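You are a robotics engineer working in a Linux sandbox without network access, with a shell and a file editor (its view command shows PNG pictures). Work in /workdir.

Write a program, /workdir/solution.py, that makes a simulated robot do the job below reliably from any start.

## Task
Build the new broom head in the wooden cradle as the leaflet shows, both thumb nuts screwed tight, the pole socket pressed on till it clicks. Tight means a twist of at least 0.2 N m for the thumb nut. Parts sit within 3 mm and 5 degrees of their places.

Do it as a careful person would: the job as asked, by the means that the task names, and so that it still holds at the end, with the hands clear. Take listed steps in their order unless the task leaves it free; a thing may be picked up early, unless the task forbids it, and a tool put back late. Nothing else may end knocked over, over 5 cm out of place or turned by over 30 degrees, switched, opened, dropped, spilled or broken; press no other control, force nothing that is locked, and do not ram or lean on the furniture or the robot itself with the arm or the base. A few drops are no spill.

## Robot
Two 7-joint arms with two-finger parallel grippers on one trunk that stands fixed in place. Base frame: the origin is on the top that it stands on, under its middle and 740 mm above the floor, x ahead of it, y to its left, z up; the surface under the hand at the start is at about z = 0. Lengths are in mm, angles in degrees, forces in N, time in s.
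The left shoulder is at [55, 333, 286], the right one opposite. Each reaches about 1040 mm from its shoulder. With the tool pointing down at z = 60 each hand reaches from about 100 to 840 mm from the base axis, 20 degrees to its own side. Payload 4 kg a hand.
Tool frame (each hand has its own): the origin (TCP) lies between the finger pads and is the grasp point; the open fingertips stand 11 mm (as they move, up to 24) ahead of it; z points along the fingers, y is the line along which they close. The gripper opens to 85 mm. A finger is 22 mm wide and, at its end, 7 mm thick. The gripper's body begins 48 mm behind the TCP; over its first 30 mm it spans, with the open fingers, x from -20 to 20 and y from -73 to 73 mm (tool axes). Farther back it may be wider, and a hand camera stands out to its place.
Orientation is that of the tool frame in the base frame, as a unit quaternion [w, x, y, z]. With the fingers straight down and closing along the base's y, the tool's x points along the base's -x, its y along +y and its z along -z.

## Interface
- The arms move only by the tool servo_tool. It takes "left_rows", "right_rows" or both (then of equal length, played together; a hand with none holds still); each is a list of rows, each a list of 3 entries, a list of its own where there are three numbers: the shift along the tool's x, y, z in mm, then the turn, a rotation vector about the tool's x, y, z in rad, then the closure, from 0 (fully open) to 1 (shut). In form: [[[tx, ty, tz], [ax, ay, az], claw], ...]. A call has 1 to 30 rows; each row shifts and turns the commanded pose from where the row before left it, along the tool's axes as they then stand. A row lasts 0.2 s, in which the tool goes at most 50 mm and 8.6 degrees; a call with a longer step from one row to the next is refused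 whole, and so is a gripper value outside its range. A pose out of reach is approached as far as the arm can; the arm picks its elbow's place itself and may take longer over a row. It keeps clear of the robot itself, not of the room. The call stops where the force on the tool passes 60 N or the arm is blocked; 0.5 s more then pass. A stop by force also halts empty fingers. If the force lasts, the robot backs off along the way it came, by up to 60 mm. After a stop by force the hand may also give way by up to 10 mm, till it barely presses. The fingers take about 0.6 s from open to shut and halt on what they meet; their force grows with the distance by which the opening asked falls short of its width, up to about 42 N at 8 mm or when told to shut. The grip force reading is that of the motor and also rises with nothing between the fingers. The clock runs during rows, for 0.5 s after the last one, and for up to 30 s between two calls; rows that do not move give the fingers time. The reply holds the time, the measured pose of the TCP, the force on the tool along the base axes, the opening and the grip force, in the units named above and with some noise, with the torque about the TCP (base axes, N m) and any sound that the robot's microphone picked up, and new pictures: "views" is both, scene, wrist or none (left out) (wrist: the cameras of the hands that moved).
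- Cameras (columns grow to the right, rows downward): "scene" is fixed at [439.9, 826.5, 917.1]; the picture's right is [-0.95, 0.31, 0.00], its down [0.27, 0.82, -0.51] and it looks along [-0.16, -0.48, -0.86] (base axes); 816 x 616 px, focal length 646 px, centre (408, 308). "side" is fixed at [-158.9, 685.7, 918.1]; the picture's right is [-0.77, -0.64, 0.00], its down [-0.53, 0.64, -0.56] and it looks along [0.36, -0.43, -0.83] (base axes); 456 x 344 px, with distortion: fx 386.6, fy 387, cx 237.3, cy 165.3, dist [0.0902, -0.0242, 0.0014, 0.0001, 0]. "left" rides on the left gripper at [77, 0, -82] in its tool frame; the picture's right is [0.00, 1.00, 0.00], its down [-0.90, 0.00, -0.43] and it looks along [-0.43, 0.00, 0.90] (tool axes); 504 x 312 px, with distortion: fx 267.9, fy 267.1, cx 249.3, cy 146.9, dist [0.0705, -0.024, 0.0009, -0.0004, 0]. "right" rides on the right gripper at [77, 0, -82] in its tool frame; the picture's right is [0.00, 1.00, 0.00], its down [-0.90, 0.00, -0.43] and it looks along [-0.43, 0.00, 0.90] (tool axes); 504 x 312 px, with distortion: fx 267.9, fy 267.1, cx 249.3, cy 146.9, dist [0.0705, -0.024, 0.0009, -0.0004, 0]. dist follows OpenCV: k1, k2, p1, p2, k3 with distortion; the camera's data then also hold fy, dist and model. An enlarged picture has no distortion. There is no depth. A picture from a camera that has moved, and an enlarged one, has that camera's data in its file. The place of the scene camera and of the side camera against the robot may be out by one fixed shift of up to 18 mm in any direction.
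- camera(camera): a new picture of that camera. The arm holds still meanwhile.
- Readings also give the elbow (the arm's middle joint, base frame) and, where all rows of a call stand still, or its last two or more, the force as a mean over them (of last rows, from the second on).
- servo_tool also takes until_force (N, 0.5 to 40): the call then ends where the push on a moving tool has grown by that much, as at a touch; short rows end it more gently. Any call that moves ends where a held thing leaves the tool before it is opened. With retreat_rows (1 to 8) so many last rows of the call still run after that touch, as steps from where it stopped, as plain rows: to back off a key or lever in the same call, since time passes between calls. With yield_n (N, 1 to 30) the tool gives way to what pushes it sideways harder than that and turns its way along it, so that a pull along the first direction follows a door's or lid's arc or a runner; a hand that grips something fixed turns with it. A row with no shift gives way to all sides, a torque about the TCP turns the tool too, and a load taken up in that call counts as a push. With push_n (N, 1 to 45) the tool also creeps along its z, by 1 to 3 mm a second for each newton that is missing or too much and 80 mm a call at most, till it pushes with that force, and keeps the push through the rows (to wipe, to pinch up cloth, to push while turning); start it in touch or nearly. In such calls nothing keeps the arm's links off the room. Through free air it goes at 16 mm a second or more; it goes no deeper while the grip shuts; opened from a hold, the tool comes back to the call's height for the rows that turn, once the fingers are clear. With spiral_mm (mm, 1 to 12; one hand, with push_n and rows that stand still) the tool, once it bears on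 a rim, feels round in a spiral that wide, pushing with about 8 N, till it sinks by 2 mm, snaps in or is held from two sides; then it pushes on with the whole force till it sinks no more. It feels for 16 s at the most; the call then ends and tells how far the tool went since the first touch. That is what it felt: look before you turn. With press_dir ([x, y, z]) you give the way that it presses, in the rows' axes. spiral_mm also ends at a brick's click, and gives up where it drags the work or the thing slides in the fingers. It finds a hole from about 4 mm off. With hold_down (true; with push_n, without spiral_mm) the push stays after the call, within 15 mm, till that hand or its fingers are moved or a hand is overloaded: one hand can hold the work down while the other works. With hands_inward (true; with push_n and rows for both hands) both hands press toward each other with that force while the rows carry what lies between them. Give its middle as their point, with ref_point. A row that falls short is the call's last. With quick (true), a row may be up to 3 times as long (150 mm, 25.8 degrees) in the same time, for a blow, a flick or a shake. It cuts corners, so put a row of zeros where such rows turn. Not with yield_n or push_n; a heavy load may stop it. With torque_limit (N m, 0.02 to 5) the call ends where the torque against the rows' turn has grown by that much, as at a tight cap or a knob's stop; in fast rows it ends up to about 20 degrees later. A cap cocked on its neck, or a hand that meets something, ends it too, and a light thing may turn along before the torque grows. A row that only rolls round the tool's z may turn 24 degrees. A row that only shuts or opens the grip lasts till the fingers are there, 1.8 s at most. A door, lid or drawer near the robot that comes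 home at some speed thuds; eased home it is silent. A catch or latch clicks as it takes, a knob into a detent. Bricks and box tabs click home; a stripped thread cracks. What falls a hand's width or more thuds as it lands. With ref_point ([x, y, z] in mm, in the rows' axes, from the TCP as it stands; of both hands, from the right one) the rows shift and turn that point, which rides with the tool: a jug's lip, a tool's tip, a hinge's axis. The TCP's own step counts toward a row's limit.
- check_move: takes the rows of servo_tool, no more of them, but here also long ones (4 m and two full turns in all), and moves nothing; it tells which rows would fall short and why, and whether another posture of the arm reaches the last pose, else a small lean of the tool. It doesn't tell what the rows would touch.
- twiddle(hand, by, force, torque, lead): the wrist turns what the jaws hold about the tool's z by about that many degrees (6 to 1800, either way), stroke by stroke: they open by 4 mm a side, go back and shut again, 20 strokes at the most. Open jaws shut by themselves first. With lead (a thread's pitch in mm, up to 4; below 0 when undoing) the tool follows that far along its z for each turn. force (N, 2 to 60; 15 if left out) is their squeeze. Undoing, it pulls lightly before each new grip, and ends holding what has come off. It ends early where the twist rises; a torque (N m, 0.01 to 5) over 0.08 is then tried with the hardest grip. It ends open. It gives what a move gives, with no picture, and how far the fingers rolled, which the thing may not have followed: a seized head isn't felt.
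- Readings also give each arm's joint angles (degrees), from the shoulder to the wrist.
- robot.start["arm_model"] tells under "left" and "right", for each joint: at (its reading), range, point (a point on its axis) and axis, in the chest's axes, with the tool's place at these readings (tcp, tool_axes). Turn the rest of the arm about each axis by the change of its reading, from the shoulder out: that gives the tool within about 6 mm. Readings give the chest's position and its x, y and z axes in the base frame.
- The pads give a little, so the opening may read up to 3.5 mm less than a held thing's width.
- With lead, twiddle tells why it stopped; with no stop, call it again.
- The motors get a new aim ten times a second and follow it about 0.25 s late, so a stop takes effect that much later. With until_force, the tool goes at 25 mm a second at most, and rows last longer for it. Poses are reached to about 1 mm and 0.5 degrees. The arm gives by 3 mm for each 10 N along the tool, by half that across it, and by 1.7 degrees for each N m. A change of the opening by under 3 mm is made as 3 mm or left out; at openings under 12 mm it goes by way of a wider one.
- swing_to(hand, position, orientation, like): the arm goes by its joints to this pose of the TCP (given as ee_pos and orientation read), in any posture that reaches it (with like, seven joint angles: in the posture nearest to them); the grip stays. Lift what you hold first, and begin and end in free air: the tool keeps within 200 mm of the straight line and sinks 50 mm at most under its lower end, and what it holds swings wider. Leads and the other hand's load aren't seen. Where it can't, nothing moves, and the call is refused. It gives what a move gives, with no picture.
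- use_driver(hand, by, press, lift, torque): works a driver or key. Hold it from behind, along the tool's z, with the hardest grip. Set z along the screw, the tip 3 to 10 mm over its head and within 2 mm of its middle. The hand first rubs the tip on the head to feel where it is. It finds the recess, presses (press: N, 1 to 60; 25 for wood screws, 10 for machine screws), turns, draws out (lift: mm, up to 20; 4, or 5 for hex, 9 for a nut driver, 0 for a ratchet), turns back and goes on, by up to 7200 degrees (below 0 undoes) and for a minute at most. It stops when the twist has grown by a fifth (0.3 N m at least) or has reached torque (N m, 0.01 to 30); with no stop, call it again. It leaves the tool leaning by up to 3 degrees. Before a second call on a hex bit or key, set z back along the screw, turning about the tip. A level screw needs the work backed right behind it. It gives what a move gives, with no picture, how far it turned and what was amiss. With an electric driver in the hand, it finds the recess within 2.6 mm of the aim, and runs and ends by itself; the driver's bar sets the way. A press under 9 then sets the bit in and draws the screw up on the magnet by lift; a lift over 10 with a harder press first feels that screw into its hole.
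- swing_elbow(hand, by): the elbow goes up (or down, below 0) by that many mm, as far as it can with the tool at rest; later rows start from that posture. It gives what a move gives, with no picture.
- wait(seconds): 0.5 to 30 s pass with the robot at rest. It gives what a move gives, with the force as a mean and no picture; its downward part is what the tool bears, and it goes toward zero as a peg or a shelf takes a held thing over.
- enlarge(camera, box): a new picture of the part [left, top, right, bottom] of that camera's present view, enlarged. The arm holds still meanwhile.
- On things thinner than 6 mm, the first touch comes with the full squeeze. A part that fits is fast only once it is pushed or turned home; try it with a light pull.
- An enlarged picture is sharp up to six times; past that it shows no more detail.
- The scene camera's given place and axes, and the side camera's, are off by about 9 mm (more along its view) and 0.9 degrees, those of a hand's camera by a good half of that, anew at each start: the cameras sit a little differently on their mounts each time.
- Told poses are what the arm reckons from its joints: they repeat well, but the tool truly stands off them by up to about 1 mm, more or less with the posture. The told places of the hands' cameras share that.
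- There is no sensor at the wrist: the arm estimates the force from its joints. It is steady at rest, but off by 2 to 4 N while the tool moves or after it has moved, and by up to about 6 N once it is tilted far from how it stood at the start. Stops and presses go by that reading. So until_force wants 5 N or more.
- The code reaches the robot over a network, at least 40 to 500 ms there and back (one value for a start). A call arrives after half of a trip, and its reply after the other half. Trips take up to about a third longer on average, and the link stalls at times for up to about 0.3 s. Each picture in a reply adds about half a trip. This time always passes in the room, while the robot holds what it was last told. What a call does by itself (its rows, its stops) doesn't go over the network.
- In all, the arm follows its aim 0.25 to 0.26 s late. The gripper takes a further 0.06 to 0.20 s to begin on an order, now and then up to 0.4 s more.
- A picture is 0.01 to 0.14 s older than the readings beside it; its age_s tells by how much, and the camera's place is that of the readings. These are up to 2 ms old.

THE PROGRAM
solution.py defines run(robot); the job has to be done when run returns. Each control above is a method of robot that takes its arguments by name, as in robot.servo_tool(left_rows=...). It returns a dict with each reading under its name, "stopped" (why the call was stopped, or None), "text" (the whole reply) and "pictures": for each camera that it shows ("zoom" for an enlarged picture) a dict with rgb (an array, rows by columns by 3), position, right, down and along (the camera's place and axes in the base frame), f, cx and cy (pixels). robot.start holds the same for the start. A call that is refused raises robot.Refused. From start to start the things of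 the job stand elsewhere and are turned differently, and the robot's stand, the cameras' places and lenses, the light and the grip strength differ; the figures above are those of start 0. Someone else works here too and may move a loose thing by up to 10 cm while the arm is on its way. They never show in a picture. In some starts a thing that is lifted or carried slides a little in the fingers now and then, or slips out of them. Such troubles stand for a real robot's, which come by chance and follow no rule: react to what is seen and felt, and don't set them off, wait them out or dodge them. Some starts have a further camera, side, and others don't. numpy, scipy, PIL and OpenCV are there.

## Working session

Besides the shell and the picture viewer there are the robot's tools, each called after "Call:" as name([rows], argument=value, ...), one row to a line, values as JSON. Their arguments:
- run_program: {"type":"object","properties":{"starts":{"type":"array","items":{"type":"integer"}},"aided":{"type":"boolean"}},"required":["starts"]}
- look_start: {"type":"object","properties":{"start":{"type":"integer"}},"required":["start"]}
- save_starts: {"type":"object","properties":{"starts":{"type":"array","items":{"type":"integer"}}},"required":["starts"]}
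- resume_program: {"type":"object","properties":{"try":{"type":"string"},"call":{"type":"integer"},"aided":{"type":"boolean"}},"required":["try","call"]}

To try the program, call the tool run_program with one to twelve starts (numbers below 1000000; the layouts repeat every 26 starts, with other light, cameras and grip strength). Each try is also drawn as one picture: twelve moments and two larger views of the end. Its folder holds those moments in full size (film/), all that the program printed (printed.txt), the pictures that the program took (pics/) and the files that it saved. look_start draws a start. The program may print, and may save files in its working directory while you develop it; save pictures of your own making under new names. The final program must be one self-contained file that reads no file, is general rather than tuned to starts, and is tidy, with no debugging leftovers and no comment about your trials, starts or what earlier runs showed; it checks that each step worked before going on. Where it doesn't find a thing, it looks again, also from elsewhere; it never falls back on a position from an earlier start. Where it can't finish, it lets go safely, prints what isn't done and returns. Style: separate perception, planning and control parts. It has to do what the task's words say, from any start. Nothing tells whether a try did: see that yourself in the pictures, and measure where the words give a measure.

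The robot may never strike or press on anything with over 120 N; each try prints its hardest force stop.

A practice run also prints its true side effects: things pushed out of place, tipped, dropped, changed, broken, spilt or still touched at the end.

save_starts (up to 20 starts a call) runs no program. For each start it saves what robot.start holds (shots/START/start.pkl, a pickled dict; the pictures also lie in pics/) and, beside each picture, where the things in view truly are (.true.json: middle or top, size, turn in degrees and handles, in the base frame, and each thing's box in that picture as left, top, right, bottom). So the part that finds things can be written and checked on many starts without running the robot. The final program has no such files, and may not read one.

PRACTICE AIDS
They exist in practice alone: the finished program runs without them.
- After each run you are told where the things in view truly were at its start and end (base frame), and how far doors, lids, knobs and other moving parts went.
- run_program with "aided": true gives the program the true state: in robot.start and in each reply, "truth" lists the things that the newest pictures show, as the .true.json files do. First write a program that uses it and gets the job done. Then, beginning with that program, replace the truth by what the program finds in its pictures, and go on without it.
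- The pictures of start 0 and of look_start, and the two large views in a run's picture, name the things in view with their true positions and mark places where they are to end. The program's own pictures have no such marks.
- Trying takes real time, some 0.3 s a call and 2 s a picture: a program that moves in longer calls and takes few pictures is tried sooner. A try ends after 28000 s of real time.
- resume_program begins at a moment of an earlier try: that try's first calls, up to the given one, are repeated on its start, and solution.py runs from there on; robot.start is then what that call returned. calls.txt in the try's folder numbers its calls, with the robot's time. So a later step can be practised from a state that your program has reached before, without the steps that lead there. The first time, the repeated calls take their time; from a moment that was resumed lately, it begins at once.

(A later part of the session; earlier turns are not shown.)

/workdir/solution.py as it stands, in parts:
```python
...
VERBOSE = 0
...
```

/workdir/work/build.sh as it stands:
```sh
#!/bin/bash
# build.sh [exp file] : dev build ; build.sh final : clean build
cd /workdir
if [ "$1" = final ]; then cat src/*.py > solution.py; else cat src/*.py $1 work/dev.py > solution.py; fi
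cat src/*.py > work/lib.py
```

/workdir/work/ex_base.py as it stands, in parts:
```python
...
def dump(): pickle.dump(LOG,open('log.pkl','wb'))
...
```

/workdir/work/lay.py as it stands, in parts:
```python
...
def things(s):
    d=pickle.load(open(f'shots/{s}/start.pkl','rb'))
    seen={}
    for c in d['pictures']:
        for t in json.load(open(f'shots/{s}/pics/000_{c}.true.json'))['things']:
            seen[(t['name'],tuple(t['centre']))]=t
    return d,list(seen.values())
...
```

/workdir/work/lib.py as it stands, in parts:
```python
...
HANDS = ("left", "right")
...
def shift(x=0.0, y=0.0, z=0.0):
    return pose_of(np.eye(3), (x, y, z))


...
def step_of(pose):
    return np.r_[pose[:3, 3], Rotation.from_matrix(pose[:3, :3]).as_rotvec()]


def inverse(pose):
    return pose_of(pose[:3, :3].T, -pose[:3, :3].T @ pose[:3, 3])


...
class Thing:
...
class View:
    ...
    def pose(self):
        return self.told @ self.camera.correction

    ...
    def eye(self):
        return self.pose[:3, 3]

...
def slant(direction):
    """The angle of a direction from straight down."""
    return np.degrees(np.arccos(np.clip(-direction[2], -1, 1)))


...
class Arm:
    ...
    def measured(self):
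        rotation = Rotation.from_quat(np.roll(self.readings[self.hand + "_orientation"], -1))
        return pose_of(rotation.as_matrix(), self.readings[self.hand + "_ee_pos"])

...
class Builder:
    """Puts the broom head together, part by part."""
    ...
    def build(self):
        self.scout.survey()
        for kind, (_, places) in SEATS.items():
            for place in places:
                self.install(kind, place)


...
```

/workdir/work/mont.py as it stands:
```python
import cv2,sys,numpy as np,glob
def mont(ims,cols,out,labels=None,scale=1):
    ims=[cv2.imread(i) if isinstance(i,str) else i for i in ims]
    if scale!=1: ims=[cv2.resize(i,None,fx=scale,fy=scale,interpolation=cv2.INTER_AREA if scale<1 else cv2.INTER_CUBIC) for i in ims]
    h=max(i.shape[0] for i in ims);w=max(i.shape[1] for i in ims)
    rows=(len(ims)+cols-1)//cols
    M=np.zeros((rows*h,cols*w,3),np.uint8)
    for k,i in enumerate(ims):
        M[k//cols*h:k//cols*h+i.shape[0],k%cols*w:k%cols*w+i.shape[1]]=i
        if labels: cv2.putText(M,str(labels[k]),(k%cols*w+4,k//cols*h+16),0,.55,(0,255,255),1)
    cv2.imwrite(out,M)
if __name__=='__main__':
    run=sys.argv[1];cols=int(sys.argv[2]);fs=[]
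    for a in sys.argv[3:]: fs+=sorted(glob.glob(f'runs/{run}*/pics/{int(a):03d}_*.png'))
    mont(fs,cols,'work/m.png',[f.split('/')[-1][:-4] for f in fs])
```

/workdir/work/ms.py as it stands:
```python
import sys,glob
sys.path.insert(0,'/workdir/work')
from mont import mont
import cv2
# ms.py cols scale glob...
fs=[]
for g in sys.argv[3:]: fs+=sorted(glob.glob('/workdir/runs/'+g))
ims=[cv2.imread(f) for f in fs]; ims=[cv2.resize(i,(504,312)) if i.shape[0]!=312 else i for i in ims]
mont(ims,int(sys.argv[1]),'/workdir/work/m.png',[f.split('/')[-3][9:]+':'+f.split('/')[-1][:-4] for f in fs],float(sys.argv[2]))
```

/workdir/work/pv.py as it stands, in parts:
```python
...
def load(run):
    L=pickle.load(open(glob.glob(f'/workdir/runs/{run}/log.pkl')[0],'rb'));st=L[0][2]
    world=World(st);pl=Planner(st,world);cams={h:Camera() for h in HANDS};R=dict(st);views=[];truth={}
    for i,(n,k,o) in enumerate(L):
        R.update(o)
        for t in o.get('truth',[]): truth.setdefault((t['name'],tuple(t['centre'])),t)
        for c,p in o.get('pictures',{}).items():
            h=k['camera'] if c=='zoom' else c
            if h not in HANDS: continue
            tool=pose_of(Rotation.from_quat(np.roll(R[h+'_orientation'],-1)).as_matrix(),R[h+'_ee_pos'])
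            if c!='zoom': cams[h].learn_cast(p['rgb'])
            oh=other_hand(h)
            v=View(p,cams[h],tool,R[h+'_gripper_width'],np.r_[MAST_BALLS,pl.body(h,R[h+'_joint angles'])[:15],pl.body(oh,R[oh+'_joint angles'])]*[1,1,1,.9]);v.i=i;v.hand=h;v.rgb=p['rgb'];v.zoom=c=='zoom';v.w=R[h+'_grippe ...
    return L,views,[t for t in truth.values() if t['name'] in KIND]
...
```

Call:
run_program(starts=[3])

```text
start 3: the program crashed; ended at 556 s after 316 calls; force stops 0; side effects: head socket is still touched; picture: runs/011_start3/film.png
truly, at the start (base frame, mm): slotted frame middle [424.0, -114.0, 25.0], turned -117.0 degrees; bristle block middle [279.0, 275.0, 50.0], turned -95.0 degrees; bristle block middle [335.0, 269.0, 50.0], turned -95.0 degrees; bristle block middle [270.0, 175.0, 50.0], turned -95.0 degrees; bristle block middle [326.0, 170.0, 50.0], turned -95.0 degrees; squeegee strip middle [434.0, 190.0, 50.0], turned -90.0 degrees; head cover middle [240.0, -370.0, 23.0], turned -81.0 degrees; thumb nut middle [373.0, -558.0, 8.0], turned 110.0 degrees; thumb nut middle [571.0, -350.0, 8.0], turned -178.0 degrees; pole socket middle [362.0, -336.0, 15.0], turned -150.0 degrees; leaflet middle [625.0, -70.0, 133.0], turned -89.0 degrees; strip holder middle [433.0, 190.0, 15.0], turned -90.0 degrees; refill carton middle [660.0, -530.0, 60.0], turned -96.0 degrees; bristle holder middle [303.0, 222.0, 18.0], turned -95.0 degrees
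truly, at the end (base frame, mm): slotted frame middle [299.0, -90.0, 99.0], turned 90.0 degrees; bristle block middle [316.0, -136.0, 64.0], turned -90.0 degrees; bristle block middle [283.0, -136.0, 64.0], turned 90.0 degrees; bristle block middle [315.0, -44.0, 64.0], turned -90.0 degrees; bristle block middle [283.0, -44.0, 64.0], turned -90.0 degrees; squeegee strip middle [300.0, -90.0, 64.0], turned -90.0 degrees; head cover middle [299.0, -89.0, 109.0], turned -90.0 degrees; thumb nut middle [299.0, 12.0, 126.0], turned -159.0 degrees; thumb nut middle [299.0, -192.0, 126.0], turned -118.0 degrees; pole socket middle [299.0, -90.0, 155.0], turned 21.0 degrees; leaflet middle [625.0, -70.0, 133.0], turned -89.0 degrees; strip holder middle [433.0, 190.0, 15.0], turned -90.0 degrees; bristle holder middle [303.0, 222.0, 18.0], turned -95.0 degrees
1 -0.2  0.  -0. ]
[276] pick left cost 11.9 tilt 32 w 29.1 t 497
[280] line_up socket sup 0.79 slid [ 1.8  0.  -0.1  0.   0.7 -0. ] base 0.79 [-1.1  0.7 -0.  -0.  -0.   0.1]
[284] touch_down err [-10.3   0.1  -5.2  -0.3  -0.3   0.2] dz 11.5 F [-0.5, -0.1, -0.4]
[286] touch_down err [-10.2   0.1  -5.4   0.4   0.1   0. ] dz 11.5 F [-0.5, -0.5, -0.3]
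[288] touch_down err [-10.7   0.1  -5.2  -0.1   0.1  -0.1] dz 11.8 F [-0.8, -0.1, 1.0]
[290] touch_down err [-10.3  -0.5  -5.9  -0.1  -0.1  -0.2] dz 11.8 F [-0.8, 0.7, 0.7]
[292] touch_down err [-10.6   0.   -5.7   0.4  -0.2   0.1] dz 12.0 F [-0.3, 0.4, 1.0]
[294] touch_down err [-10.8   0.7  -5.4  -0.1   0.2   0.1] dz 12.0 F [-1.3, 0.5, 0.7]
[296] touch_down err [-10.7  -0.3  -5.3  -0.1  -0.3  -0.1] dz 11.9 F [-0.8, 0.4, 1.5]
[298] touch_down err [-10.9  -0.4  -5.5  -0.    0.1   0.1] dz 12.2 F [-1.7, 0.9, 0.4]
[300] touch_down err [-10.3   0.2  -5.9  -0.1  -0.1   0.3] dz 11.8 F [-1.2, 0.6, 0.1]
[302] touch_down err [-10.2   0.2  -5.8   0.1  -0.   -0.3] dz 11.7 F [-0.8, 0.9, -1.2]
[304] touch_down err [-10.8   0.3  -5.7  -0.3  -0.2   0.4] dz 12.2 F [-0.7, 1.0, 0.1]
[306] touch_down err [-10.1  -0.   -5.7  -0.   -0.1  -0.1] dz 11.5 F [-0.5, 1.3, 0.0]
[308] touch_down err [-10.8  -0.3  -5.2   0.    0.1  -0. ] dz 11.9 F [-0.3, 1.6, 0.6]
[310] touch_down err [-11.    0.1  -5.3   0.    0.1  -0. ] dz 12.2 F [-1.5, 1.1, 0.7]
[312] touch_down err [-10.5   0.5  -5.2   0.1  -0.4  -0.1] dz 11.7 F [-0.6, 0.1, -0.2]
[314] touch_down err [-10.7  -0.1  -5.3  -0.1  -0.1   0.1] dz 11.9 F [-0.8, 1.7, 0.9]
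[316] touch_down err [-10.5  -0.2  -5.7  -0.    0.2  -0.1] dz 11.9 F [-0.2, 1.3, 1.7]
Traceback (most recent call last):
  File "solution.py", line 1484, in run
    try: _run(Rec(robot))
         ~~~~^^^^^^^^^^^^
  File "solution.py", line 1459, in run
    Builder(robot).build()
    ~~~~~~~~~~~~~~~~~~~~^^
  File "solution.py", line 1455, in build
    self.install(kind, place)
    ~~~~~~~~~~~~^^^^^^^^^^^^^
  File "solution.py", line 1442, in install
    self.lower(arm, goal @ inverse(held), SEAT_DEPTH[kind])
    ~~~~~~~~~~^^^^^^^^^^^^^^^^^^^^^^^^^^^^^^^^^^^^^^^^^^^^^
  File "solution.py", line 1416, in lower
    raise Trouble("the part did not go into its place")
<run_path>.Trouble: the part did not go into its place
```

```bash
cd /workdir && head -58 runs/011_start3/printed.txt | cut -c1-170
```

```text
[15] take_stock missing [] le0.20 ca0.14 cr0.40 fr0.30 co0.39 st0.32 bl0.30 bl0.25 bl0.24 bl0.22 so0.40 nu0.46 nu0.29 st0.00 bl0.00
[41] take_stock missing [] cr0.40 le0.27 ca0.21 fr0.55 co0.42 st0.36 bl0.43 bl0.39 bl0.39 bl0.32 so0.37 nu0.49 nu0.48 st0.00 bl0.00
[43] inspect frame l sup 0.79 mid [ 423.8 -113.7   24.5] moved [0.  0.2 0.  0.  0.  0. ]
[49] pick left cost 0.0 tilt 0 w 56.1 t 140
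[51] line_up frame sup 0.72 slid [-0.1  0.  -0.3 -0.  -0.2  0. ]
[54] touch_down err [ 0.7  0.1  0.  -0.   0.1 -0.1] dz -0.0 F [-1.6, -1.0, 6.9]
[58] inspect frame l sup 0.76 mid [300.1 -90.3  98.4] moved [-0.4 -0.1  0.   0.   0.   0.1]
[61] inspect strip l sup 0.77 mid [434.5 190.3  49.9] moved [-0.3  0.2  0.   0.   0.  -0.2]
[67] pick left cost 0.0 tilt 0 w 8.7 t 171
[70] line_up strip sup 0.69 slid [ 0.1 -0.   0.1  0.   1.8 -0. ] base 0.69 [ 0.2  0.1 -0.  -0.   0.  -0.1]
[74] touch_down err [ 0.4  0.1 -0.6  0.  -0.3  0.1] dz 0.6 F [-0.1, -1.5, 3.1]
[79] inspect strip l sup 0.84 mid [300.2 -90.5  63.3] moved [ 0.2 -0.1 -0.   0.   0.   0. ]
[82] inspect block l sup 0.83 mid [325.9 169.7  49.8] moved [-0.3  0.1  0.  -0.  -0.  -0.1]
[88] pick left cost 0.0 tilt 0 w 9.9 t 203
[92] line_up block sup 0.67 slid [ 0.5 -0.  -1.7  0.   1.1 -0. ] base 0.79 [-0.1 -0.4  0.  -0.   0.  -0.1]
[96] touch_down err [ 0.6 -0.3 -0.6  0.  -0.1 -0.1] dz 0.7 F [-2.2, -1.0, 2.9]
[101] inspect block l sup 0.88 mid [283.8 -44.4  63.1] moved [ 0.4 -0.2  0.  -0.   0.   0.1]
[104] inspect block l sup 0.80 mid [270.1 175.   49.8] moved [ 0.  -0.2  0.   0.  -0.  -0.2]
[110] pick left cost 1.0 tilt 15 w 9.9 t 234
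[114] line_up block sup 0.62 slid [-3.9 -0.   4.5  0.  -0.9 -0. ] base 0.77 [ 0.  -0.1 -0.  -0.   0.  -0.2]
[118] touch_down err [ -2.6  -0.6 -12.6  -0.2  -0.2   0.2] dz 12.8 F [-0.2, -1.3, 0.3]
[120] touch_down err [ -3.2   0.6 -12.3   0.4   0.    0. ] dz 12.7 F [0.1, -0.5, 2.4]
[122] touch_down err [ -3.4   0.  -12.5  -0.1   0.1  -0.4] dz 12.9 F [1.4, -1.7, 0.7]
[124] touch_down err [ -3.   -0.2 -12.3  -0.1   0.2   0.2] dz 12.6 F [0.9, 0.0, 1.4]
[126] touch_down err [ -2.8  -0.1 -12.   -0.2  -0.3   0.2] dz 12.3 F [-0.4, 0.1, 0.8]
[128] touch_down err [ -3.3  -0.4 -12.3  -0.   -0.1  -0. ] dz 12.7 F [-0.6, 0.9, 1.3]
[130] touch_down err [-0.2  0.2 -0.9  0.2 -0.1  0.1] dz 0.9 F [-0.1, 1.2, 0.6]
[135] inspect block l sup 0.82 mid [316.8 -43.5  63.1] moved [ 0.6  0.2  0.  -0.  -0.   0.1]
[138] inspect block l sup 0.86 mid [335.6 269.4  49.8] moved [-0.2 -0.4  0.  -0.   0.   0.5]
[144] pick left cost 0.0 tilt 0 w 9.9 t 288
[147] line_up block sup 0.68 slid [ 4.2 -0.  -0.4  0.  -2.7 -0. ] base 0.79 [-0.4  0.7  0.  -0.  -0.  -0.1]
[151] touch_down err [ 0.8 -0.1 -0.5 -0.2  0.  -0.4] dz 0.5 F [-2.5, -0.7, 0.8]
[156] inspect block l sup 0.88 mid [ 283.1 -135.9   63.3] moved [-1.  -0.5  0.  -0.   0.  -0. ]
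[159] inspect block l sup 0.79 mid [279.4 274.5  49.8] moved [-0.3 -0.7  0.   0.   0.  -0.8]
[165] pick left cost 1.2 tilt 15 w 9.9 t 322
[168] line_up block sup 0.55 slid [-4.2 -0.  -5.6  0.  -3.8 -0. ] base 0.75 [ 0.6 -0.5 -0.   0.   0.   0.3]
[172] touch_down err [ -2.6  -0.  -11.6  -0.2   0.2   0.1] dz 11.9 F [-0.8, 0.3, 3.1]
[174] touch_down err [-0.3 -0.2 -0.5  0.2 -0.1 -0.1] dz 0.6 F [-1.5, 0.2, 1.9]
[179] inspect block l sup 0.81 mid [ 316.7 -135.4   63.3] moved [ 0.4  0.1  0.   0.   0.  -0.1]
[181] inspect cover l sup 0.70 mid [ 240.2 -370.    22.7] moved [ 0.4 -0.6  0.   0.   0.   0.1]
[187] pick left cost 1.0 tilt 15 w 56.1 t 358
[190] line_up cover sup 0.70 slid [ 0.4 -0.  -0.5 -0.   0.3 -0. ] base 0.00 [0. 0. 0. 0. 0. 0.]
[194] touch_down err [-0.2  0.1  0.1  0.2 -0.  -0. ] dz -0.1 F [-1.1, -1.0, 6.2]
[198] inspect cover l sup 0.79 mid [299.7 -90.4 108.6] moved [ 0.   0.2  0.   0.   0.  -0.1]
[203] inspect nut r sup 0.64 mid [ 372.6 -558.2    7.9] moved [ 0.7  0.5 -0.  -0.   0.   0. ]
[209] pick right cost 0.7 tilt 0 w 26.4 t 396
[212] line_up nut sup 0.49 slid [-1.5 -0.   3.7  0.  -2.4 -0. ] base 0.84 [-0.3  0.5  0.  -0.  -0.  -0. ]
[215] touch_down err [ 0.3 -0.  -0.9 -0.3 -0.4 -0.1] dz 0.9 F [1.1, 1.9, 0.5]
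[220] inspect nut r sup 0.68 mid [298.8  11.1 125.2] moved [-0.4  1.6 -0.  -0.  -0.  -0. ]
[224] inspect nut r sup 0.73 mid [ 571.4 -350.9    7.9] moved [-0.9 -0.2  0.  -0.   0.   0. ]
[230] pick right cost 1.5 tilt 15 w 26.7 t 427
[234] line_up nut sup 0.70 slid [-8.4 -0.   7.8 -0.   2.6  0. ] base 0.50 [ 2.4 -0.1 -0.  -0.  -0.  -0.4]
[237] touch_down err [-1.2  0.5  0.   0.1  0.   0.1] dz 0.3 F [0.6, 3.1, 1.7]
[242] inspect nut r sup 0.66 mid [ 299.5 -193.4  125.5] moved [ 0.2 -0.2  0.   0.   0.  -0. ]
[245] inspect socket r sup 0.77 mid [ 362.5 -336.4   14.8] moved [ -2.6   5.1  59.9 170.5   0.    7.4]
[248] inspect socket r sup 0.55 mid [ 362.2 -336.7   14.8] moved [-0.   0.1  0.4 -0.   0.  -0. ]
[254] pick right cost 0.9 tilt 15 w 29.7 t 460
[259] touch_down err [-0.5  0.   0.1 -0.1  0.1 -0.2] dz -0.0 F [1.1, -0.4, 1.3]
```

View /workdir/runs/011_start3/film.png

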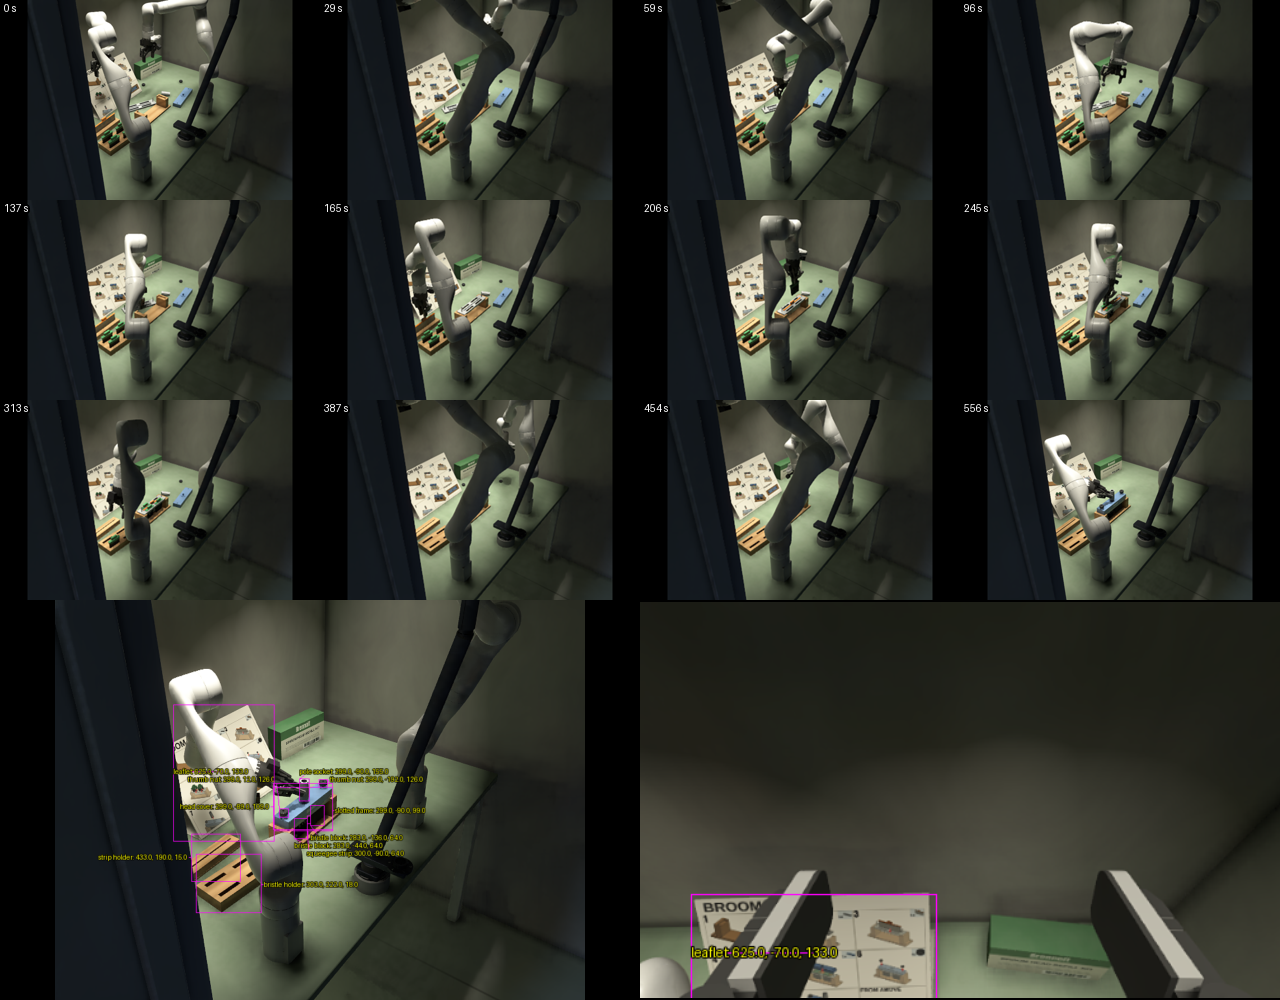

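```bash
cd /workdir && python3 work/ms.py 4 0.95 011_start3/pics/051*png 011_start3/pics/070*png 011_start3/pics/091*png 011_start3/pics/092*png '011_start3/pics/11[34]*png' '011_start3/pics/14[67]*png' '011_start3/pics/168*png' '011_start3/pics/189*png' '011_start3/pics/190*png' '011_start3/pics/21[12]*png' '011_start3/pics/234*png' '011_start3/pics/279*png' '011_start3/pics/280*png'
```

```text
(no output)
```

View /workdir/work/m.png

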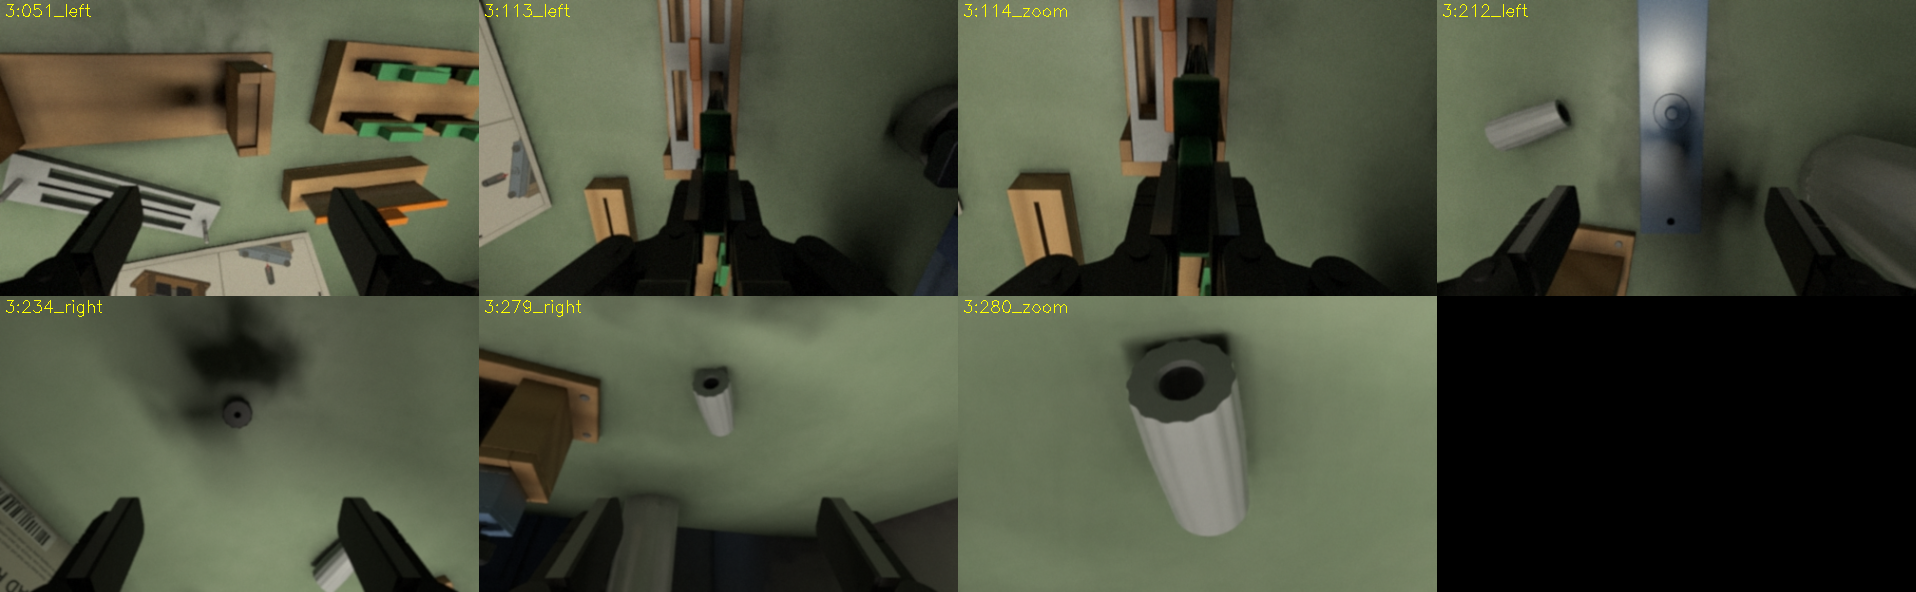

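```bash
cd /workdir && head -24 runs/011_start3/calls.txt | cut -c1-150; echo ...; wc -l runs/011_start3/calls.txt; sed -n '278,288p' runs/011_start3/calls.txt | cut -c1-150; ls runs/011_start3/pics | head -30 | tr '\n' ' '; grep -c REFUSED runs/011_start3/printed.txt
```

```text
1 7.9 s swing_to
2 10.1 s swing_to
3 10.4 s camera
4 16.2 s swing_to
5 18.3 s swing_to
6 18.5 s camera
7 20.5 s swing_to
8 20.8 s camera
9 23.5 s swing_to
10 26.2 s swing_to
11 26.5 s camera
12 29.0 s swing_to
13 29.2 s camera
14 31.2 s swing_to
15 31.5 s camera
16 41.2 s swing_to
17 41.5 s camera
18 45.6 s swing_to
19 45.9 s camera
20 52.7 s swing_to
21 53.0 s camera
22 56.3 s swing_to
23 56.6 s camera
24 59.1 s swing_to
...
316 runs/011_start3/calls.txt
278 502.9 s swing_to
279 503.1 s camera
280 503.4 s enlarge
281 504.7 s servo_tool
282 505.8 s servo_tool
283 507.0 s servo_tool
284 508.9 s servo_tool
285 510.0 s servo_tool
286 511.9 s servo_tool
287 513.0 s servo_tool
288 514.7 s servo_tool
000_left.json 000_left.png 000_right.json 000_right.png 000_scene.json 000_scene.png 000_side.json 000_side.png 004_left.json 004_left.png 008_left.json 008_left.png 010_left.json 010_left.png 014_right.json 014_right.png 017_right.json 017_right.png 019_right.json 019_right.png 022_right.json 022_right.png 024_right.json 024_right.png 027_right.json 027_right.png 029_right.json 029_right.png 032_right.json 032_right.png 0
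```

```bash
cd /workdir && cat > work/dev.py <<'EOF'

# ---- dev wrapper
import pickle, time
np.set_printoptions(precision=1, suppress=True, linewidth=200)
LOG = []; STATES = {}; VERBOSE = globals().get('VERBOSE', 0); RESUME = globals().get('RESUME'); B = []; NOTE = open('notes.txt', 'w')
KINDS = {'slotted frame':'frame','bristle block':'block','squeegee strip':'strip','head cover':'cover','thumb nut':'nut','pole socket':'socket'}
def note(*a):
    print(f'[{len(LOG)-1}]', *a, file=NOTE, flush=True)
def _state():
    b = B[0]; w = b.world
    return dict(things=[(t.kind, t.pose.copy(), t.seated) for t in w.things], room=(w.left, w.right, w.back, w.floor), hand=b.hand,
                cams={h: (c.correction.copy(), np.median(c.table_pixels, axis=0)[None] if len(c.table_pixels) else c.table_pixels) for h, c in b.scout.cameras.items()},
                arms={h: (a.aim.copy(), a.closure) for h, a in b.rig.arms.items()})
class Rec:
    def __init__(s, r):
        s.r = r; s.start = r.start; s.Refused = r.Refused; s.t0 = time.time()
        if RESUME:
            L, S = pickle.load(open(f'/workdir/runs/{RESUME[0]}/log.pkl', 'rb')); LOG.extend(L[:RESUME[1] + 1]); STATES.update({k: v for k, v in S.items() if k <= RESUME[1]})
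            s.start = dict(L[0][2])
            for n, k, o in LOG[1:]: s.start.update({a: b for a, b in o.items() if a != 'pictures'})
            s.state = S[RESUME[1] + 1]
        else: LOG.append(('start', {}, r.start))
    def __getattr__(s, n):
        def f(**k):
            st = _state() if B else None
            try: o = getattr(s.r, n)(**k)
            except s.Refused as e:
                note('   REFUSED', n, {a: np.round(b, 2) for a, b in k.items() if a in ('position', 'like')}, e); raise
            STATES[len(LOG)] = st; LOG.append((n, k, o))
            if 'clock' in o:
                h = k.get('hand', 'left' if 'left_rows' in k else 'right')
                extra = [l for l in o['text'].split('\n') if not l.startswith(('left', 'right', 'clock', 'chest', 'stops so', 'stopped'))]
                odd = o['stopped'] and 'as much as was asked' not in o['stopped']
                if VERBOSE or odd or extra:
                    note(f"   {o['clock']:.0f}s/{time.time()-s.t0:.0f} {n[:5]} {h[0]}", o[h + '_ee_pos'], 'w', o[h + '_gripper_width'], 'j7', o[h + '_joint angles'][6], 'F%s M%s' % (o[h + '_ft_force'], o[h + '_moment']),
                      {a: b for a, b in k.items() if a in ('until_force', 'push_n', 'spiral_mm')} or '', (o['stopped'] or '')[:110], *extra)
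            return o
        return f
def _wrap(cls, name, show):
    if not hasattr(cls, name): return
    f = getattr(cls, name)
    def g(self, *a, **k):
        pre = show(self, a, None, None)
        try: r = f(self, *a, **k)
        except Trouble as e: note(name, 'TROUBLE', e); raise
        note(name, show(self, a, r, pre)); return r
    setattr(cls, name, g)
def _st(T): return (step_of(T) * [1, 1, 1, 57.3, 57.3, 57.3]).round(1)
def _true(t):
    for n, k, o in LOG[:-4:-1]:
        c = [np.array(x['centre']) - t.middle for x in o.get('truth', []) if KINDS.get(x['name']) == t.kind]
        if c: return f' TRUE-EST {min(c, key=np.linalg.norm)}'
    return ''
_init = Builder.__init__
def _binit(s, robot):
    _init(s, robot); B.append(s)
    if RESUME:
        st = robot.state; s.hand = st['hand']; w = s.world; w.left, w.right, w.back, w.floor = st['room']
        for k, p, seated in st['things']: w.things.append(Thing(k, p)); w.things[-1].seated = seated
        for h in HANDS:
            s.scout.cameras[h].correction, s.scout.cameras[h].table_pixels = st['cams'][h]
            s.rig.arms[h].aim, s.rig.arms[h].closure = st['arms'][h]
        s.scout.survey = lambda: None
Builder.__init__ = _binit
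exec(open('/workdir/work/hooks.py').read())
_run = run
def run(robot):
    try: _run(Rec(robot))
    finally: pickle.dump((LOG, STATES), open('log.pkl', 'wb'))
EOF
cat > work/hooks.py <<'EOF'
def _s_inspect(s, a, r, pre):
    t = a[1]
    if pre is None: return t.pose.copy()
    return f'{t.kind} {a[0][0]} {r} sup {t.score:.2f} mid {t.middle} moved {_st(inverse(pre) @ t.pose)}' + _true(t)
def _s_line(s, a, r, pre):
    if pre is None: return (a[3].pose.copy() if a[3] is not None else np.eye(4))
    t = Thing(a[1].kind, s.rig.arms[a[0]].measured @ a[2])
    return f'{a[1].kind} sup {a[1].score:.2f} slid {_st(shift(z=-10) @ r @ inverse(a[2]) @ shift(z=10))}' + (f' base {a[3].score:.2f} {_st(inverse(pre) @ a[3].pose)}' if a[3] is not None else '') + _true(t)
def _s_touch(s, a, r, pre):
    return 1 if pre is None else f'err {s.measured[:3,3]-a[0][:3,3]} F {s.readings[s.hand+"_ft_force"]}'
_wrap(Scout, 'inspect', _s_inspect); _wrap(Scout, 'line_up', _s_line); _wrap(Arm, 'touch_down', _s_touch)
_wrap(Scout, 'take_stock', lambda s, a, r, pre: 1 if pre is None else f'missing {r} ' + ' '.join(f'{t.kind[:2]}{t.score:.2f}' for t in s.world.things))
_wrap(Builder, 'pick', lambda s, a, r, pre: 1 if pre is None else f'{a[1].hand} cost {a[1].cost:.1f} tilt {slant((a[0].pose @ a[1].grasp)[:3,2]):.0f} w {s.rig.arms[a[1].hand].width} t {s.rig.arms["left"].readings["clock"]:.0f}')
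_wrap(Builder, 'install', lambda s, a, r, pre: 1 if pre is None else f'{a[0]} done ------')
EOF
python3 - <<'EOF'
p='/workdir/work/dev.py'; s=open(p).read()
s=s.replace("exec(open('/workdir/work/hooks.py').read())\n","#HOOKS\n")
open(p,'w').write(s)
open('/workdir/work/build.sh','w').write('''#!/bin/bash
# build.sh [exp file] : dev build ; build.sh final : clean build
cd /workdir
if [ "$1" = final ]; then cat src/*.py > solution.py; else cat src/*.py $1 > solution.py; sed '/#HOOKS/r work/hooks.py' work/dev.py >> solution.py; fi
cat src/*.py > work/lib.py
python3 -c "import ast;ast.parse(open('solution.py').read())"
''')
p='/workdir/work/pv.py'; s=open(p).read()
s=s.replace("'rb'));st=L[0][2]","'rb'));L,S=L if isinstance(L,tuple) else (L,{});st=L[0][2]")
s=s.replace("v.w=R[h+'_gripper_width'];views.append(v)","""v.w=R[h+'_gripper_width'];v.truth=o.get('truth',[]);views.append(v)
            if S.get(i):
                v.things=[]
                for kk,pp,se in S[i]['things']: v.things.append(Thing(kk,pp));v.things[-1].seated=se
                cams[h].correction=S[max(S)]['cams'][h][0]""")
open(p,'w').write(s)
EOF
```

```text
(no output)
```

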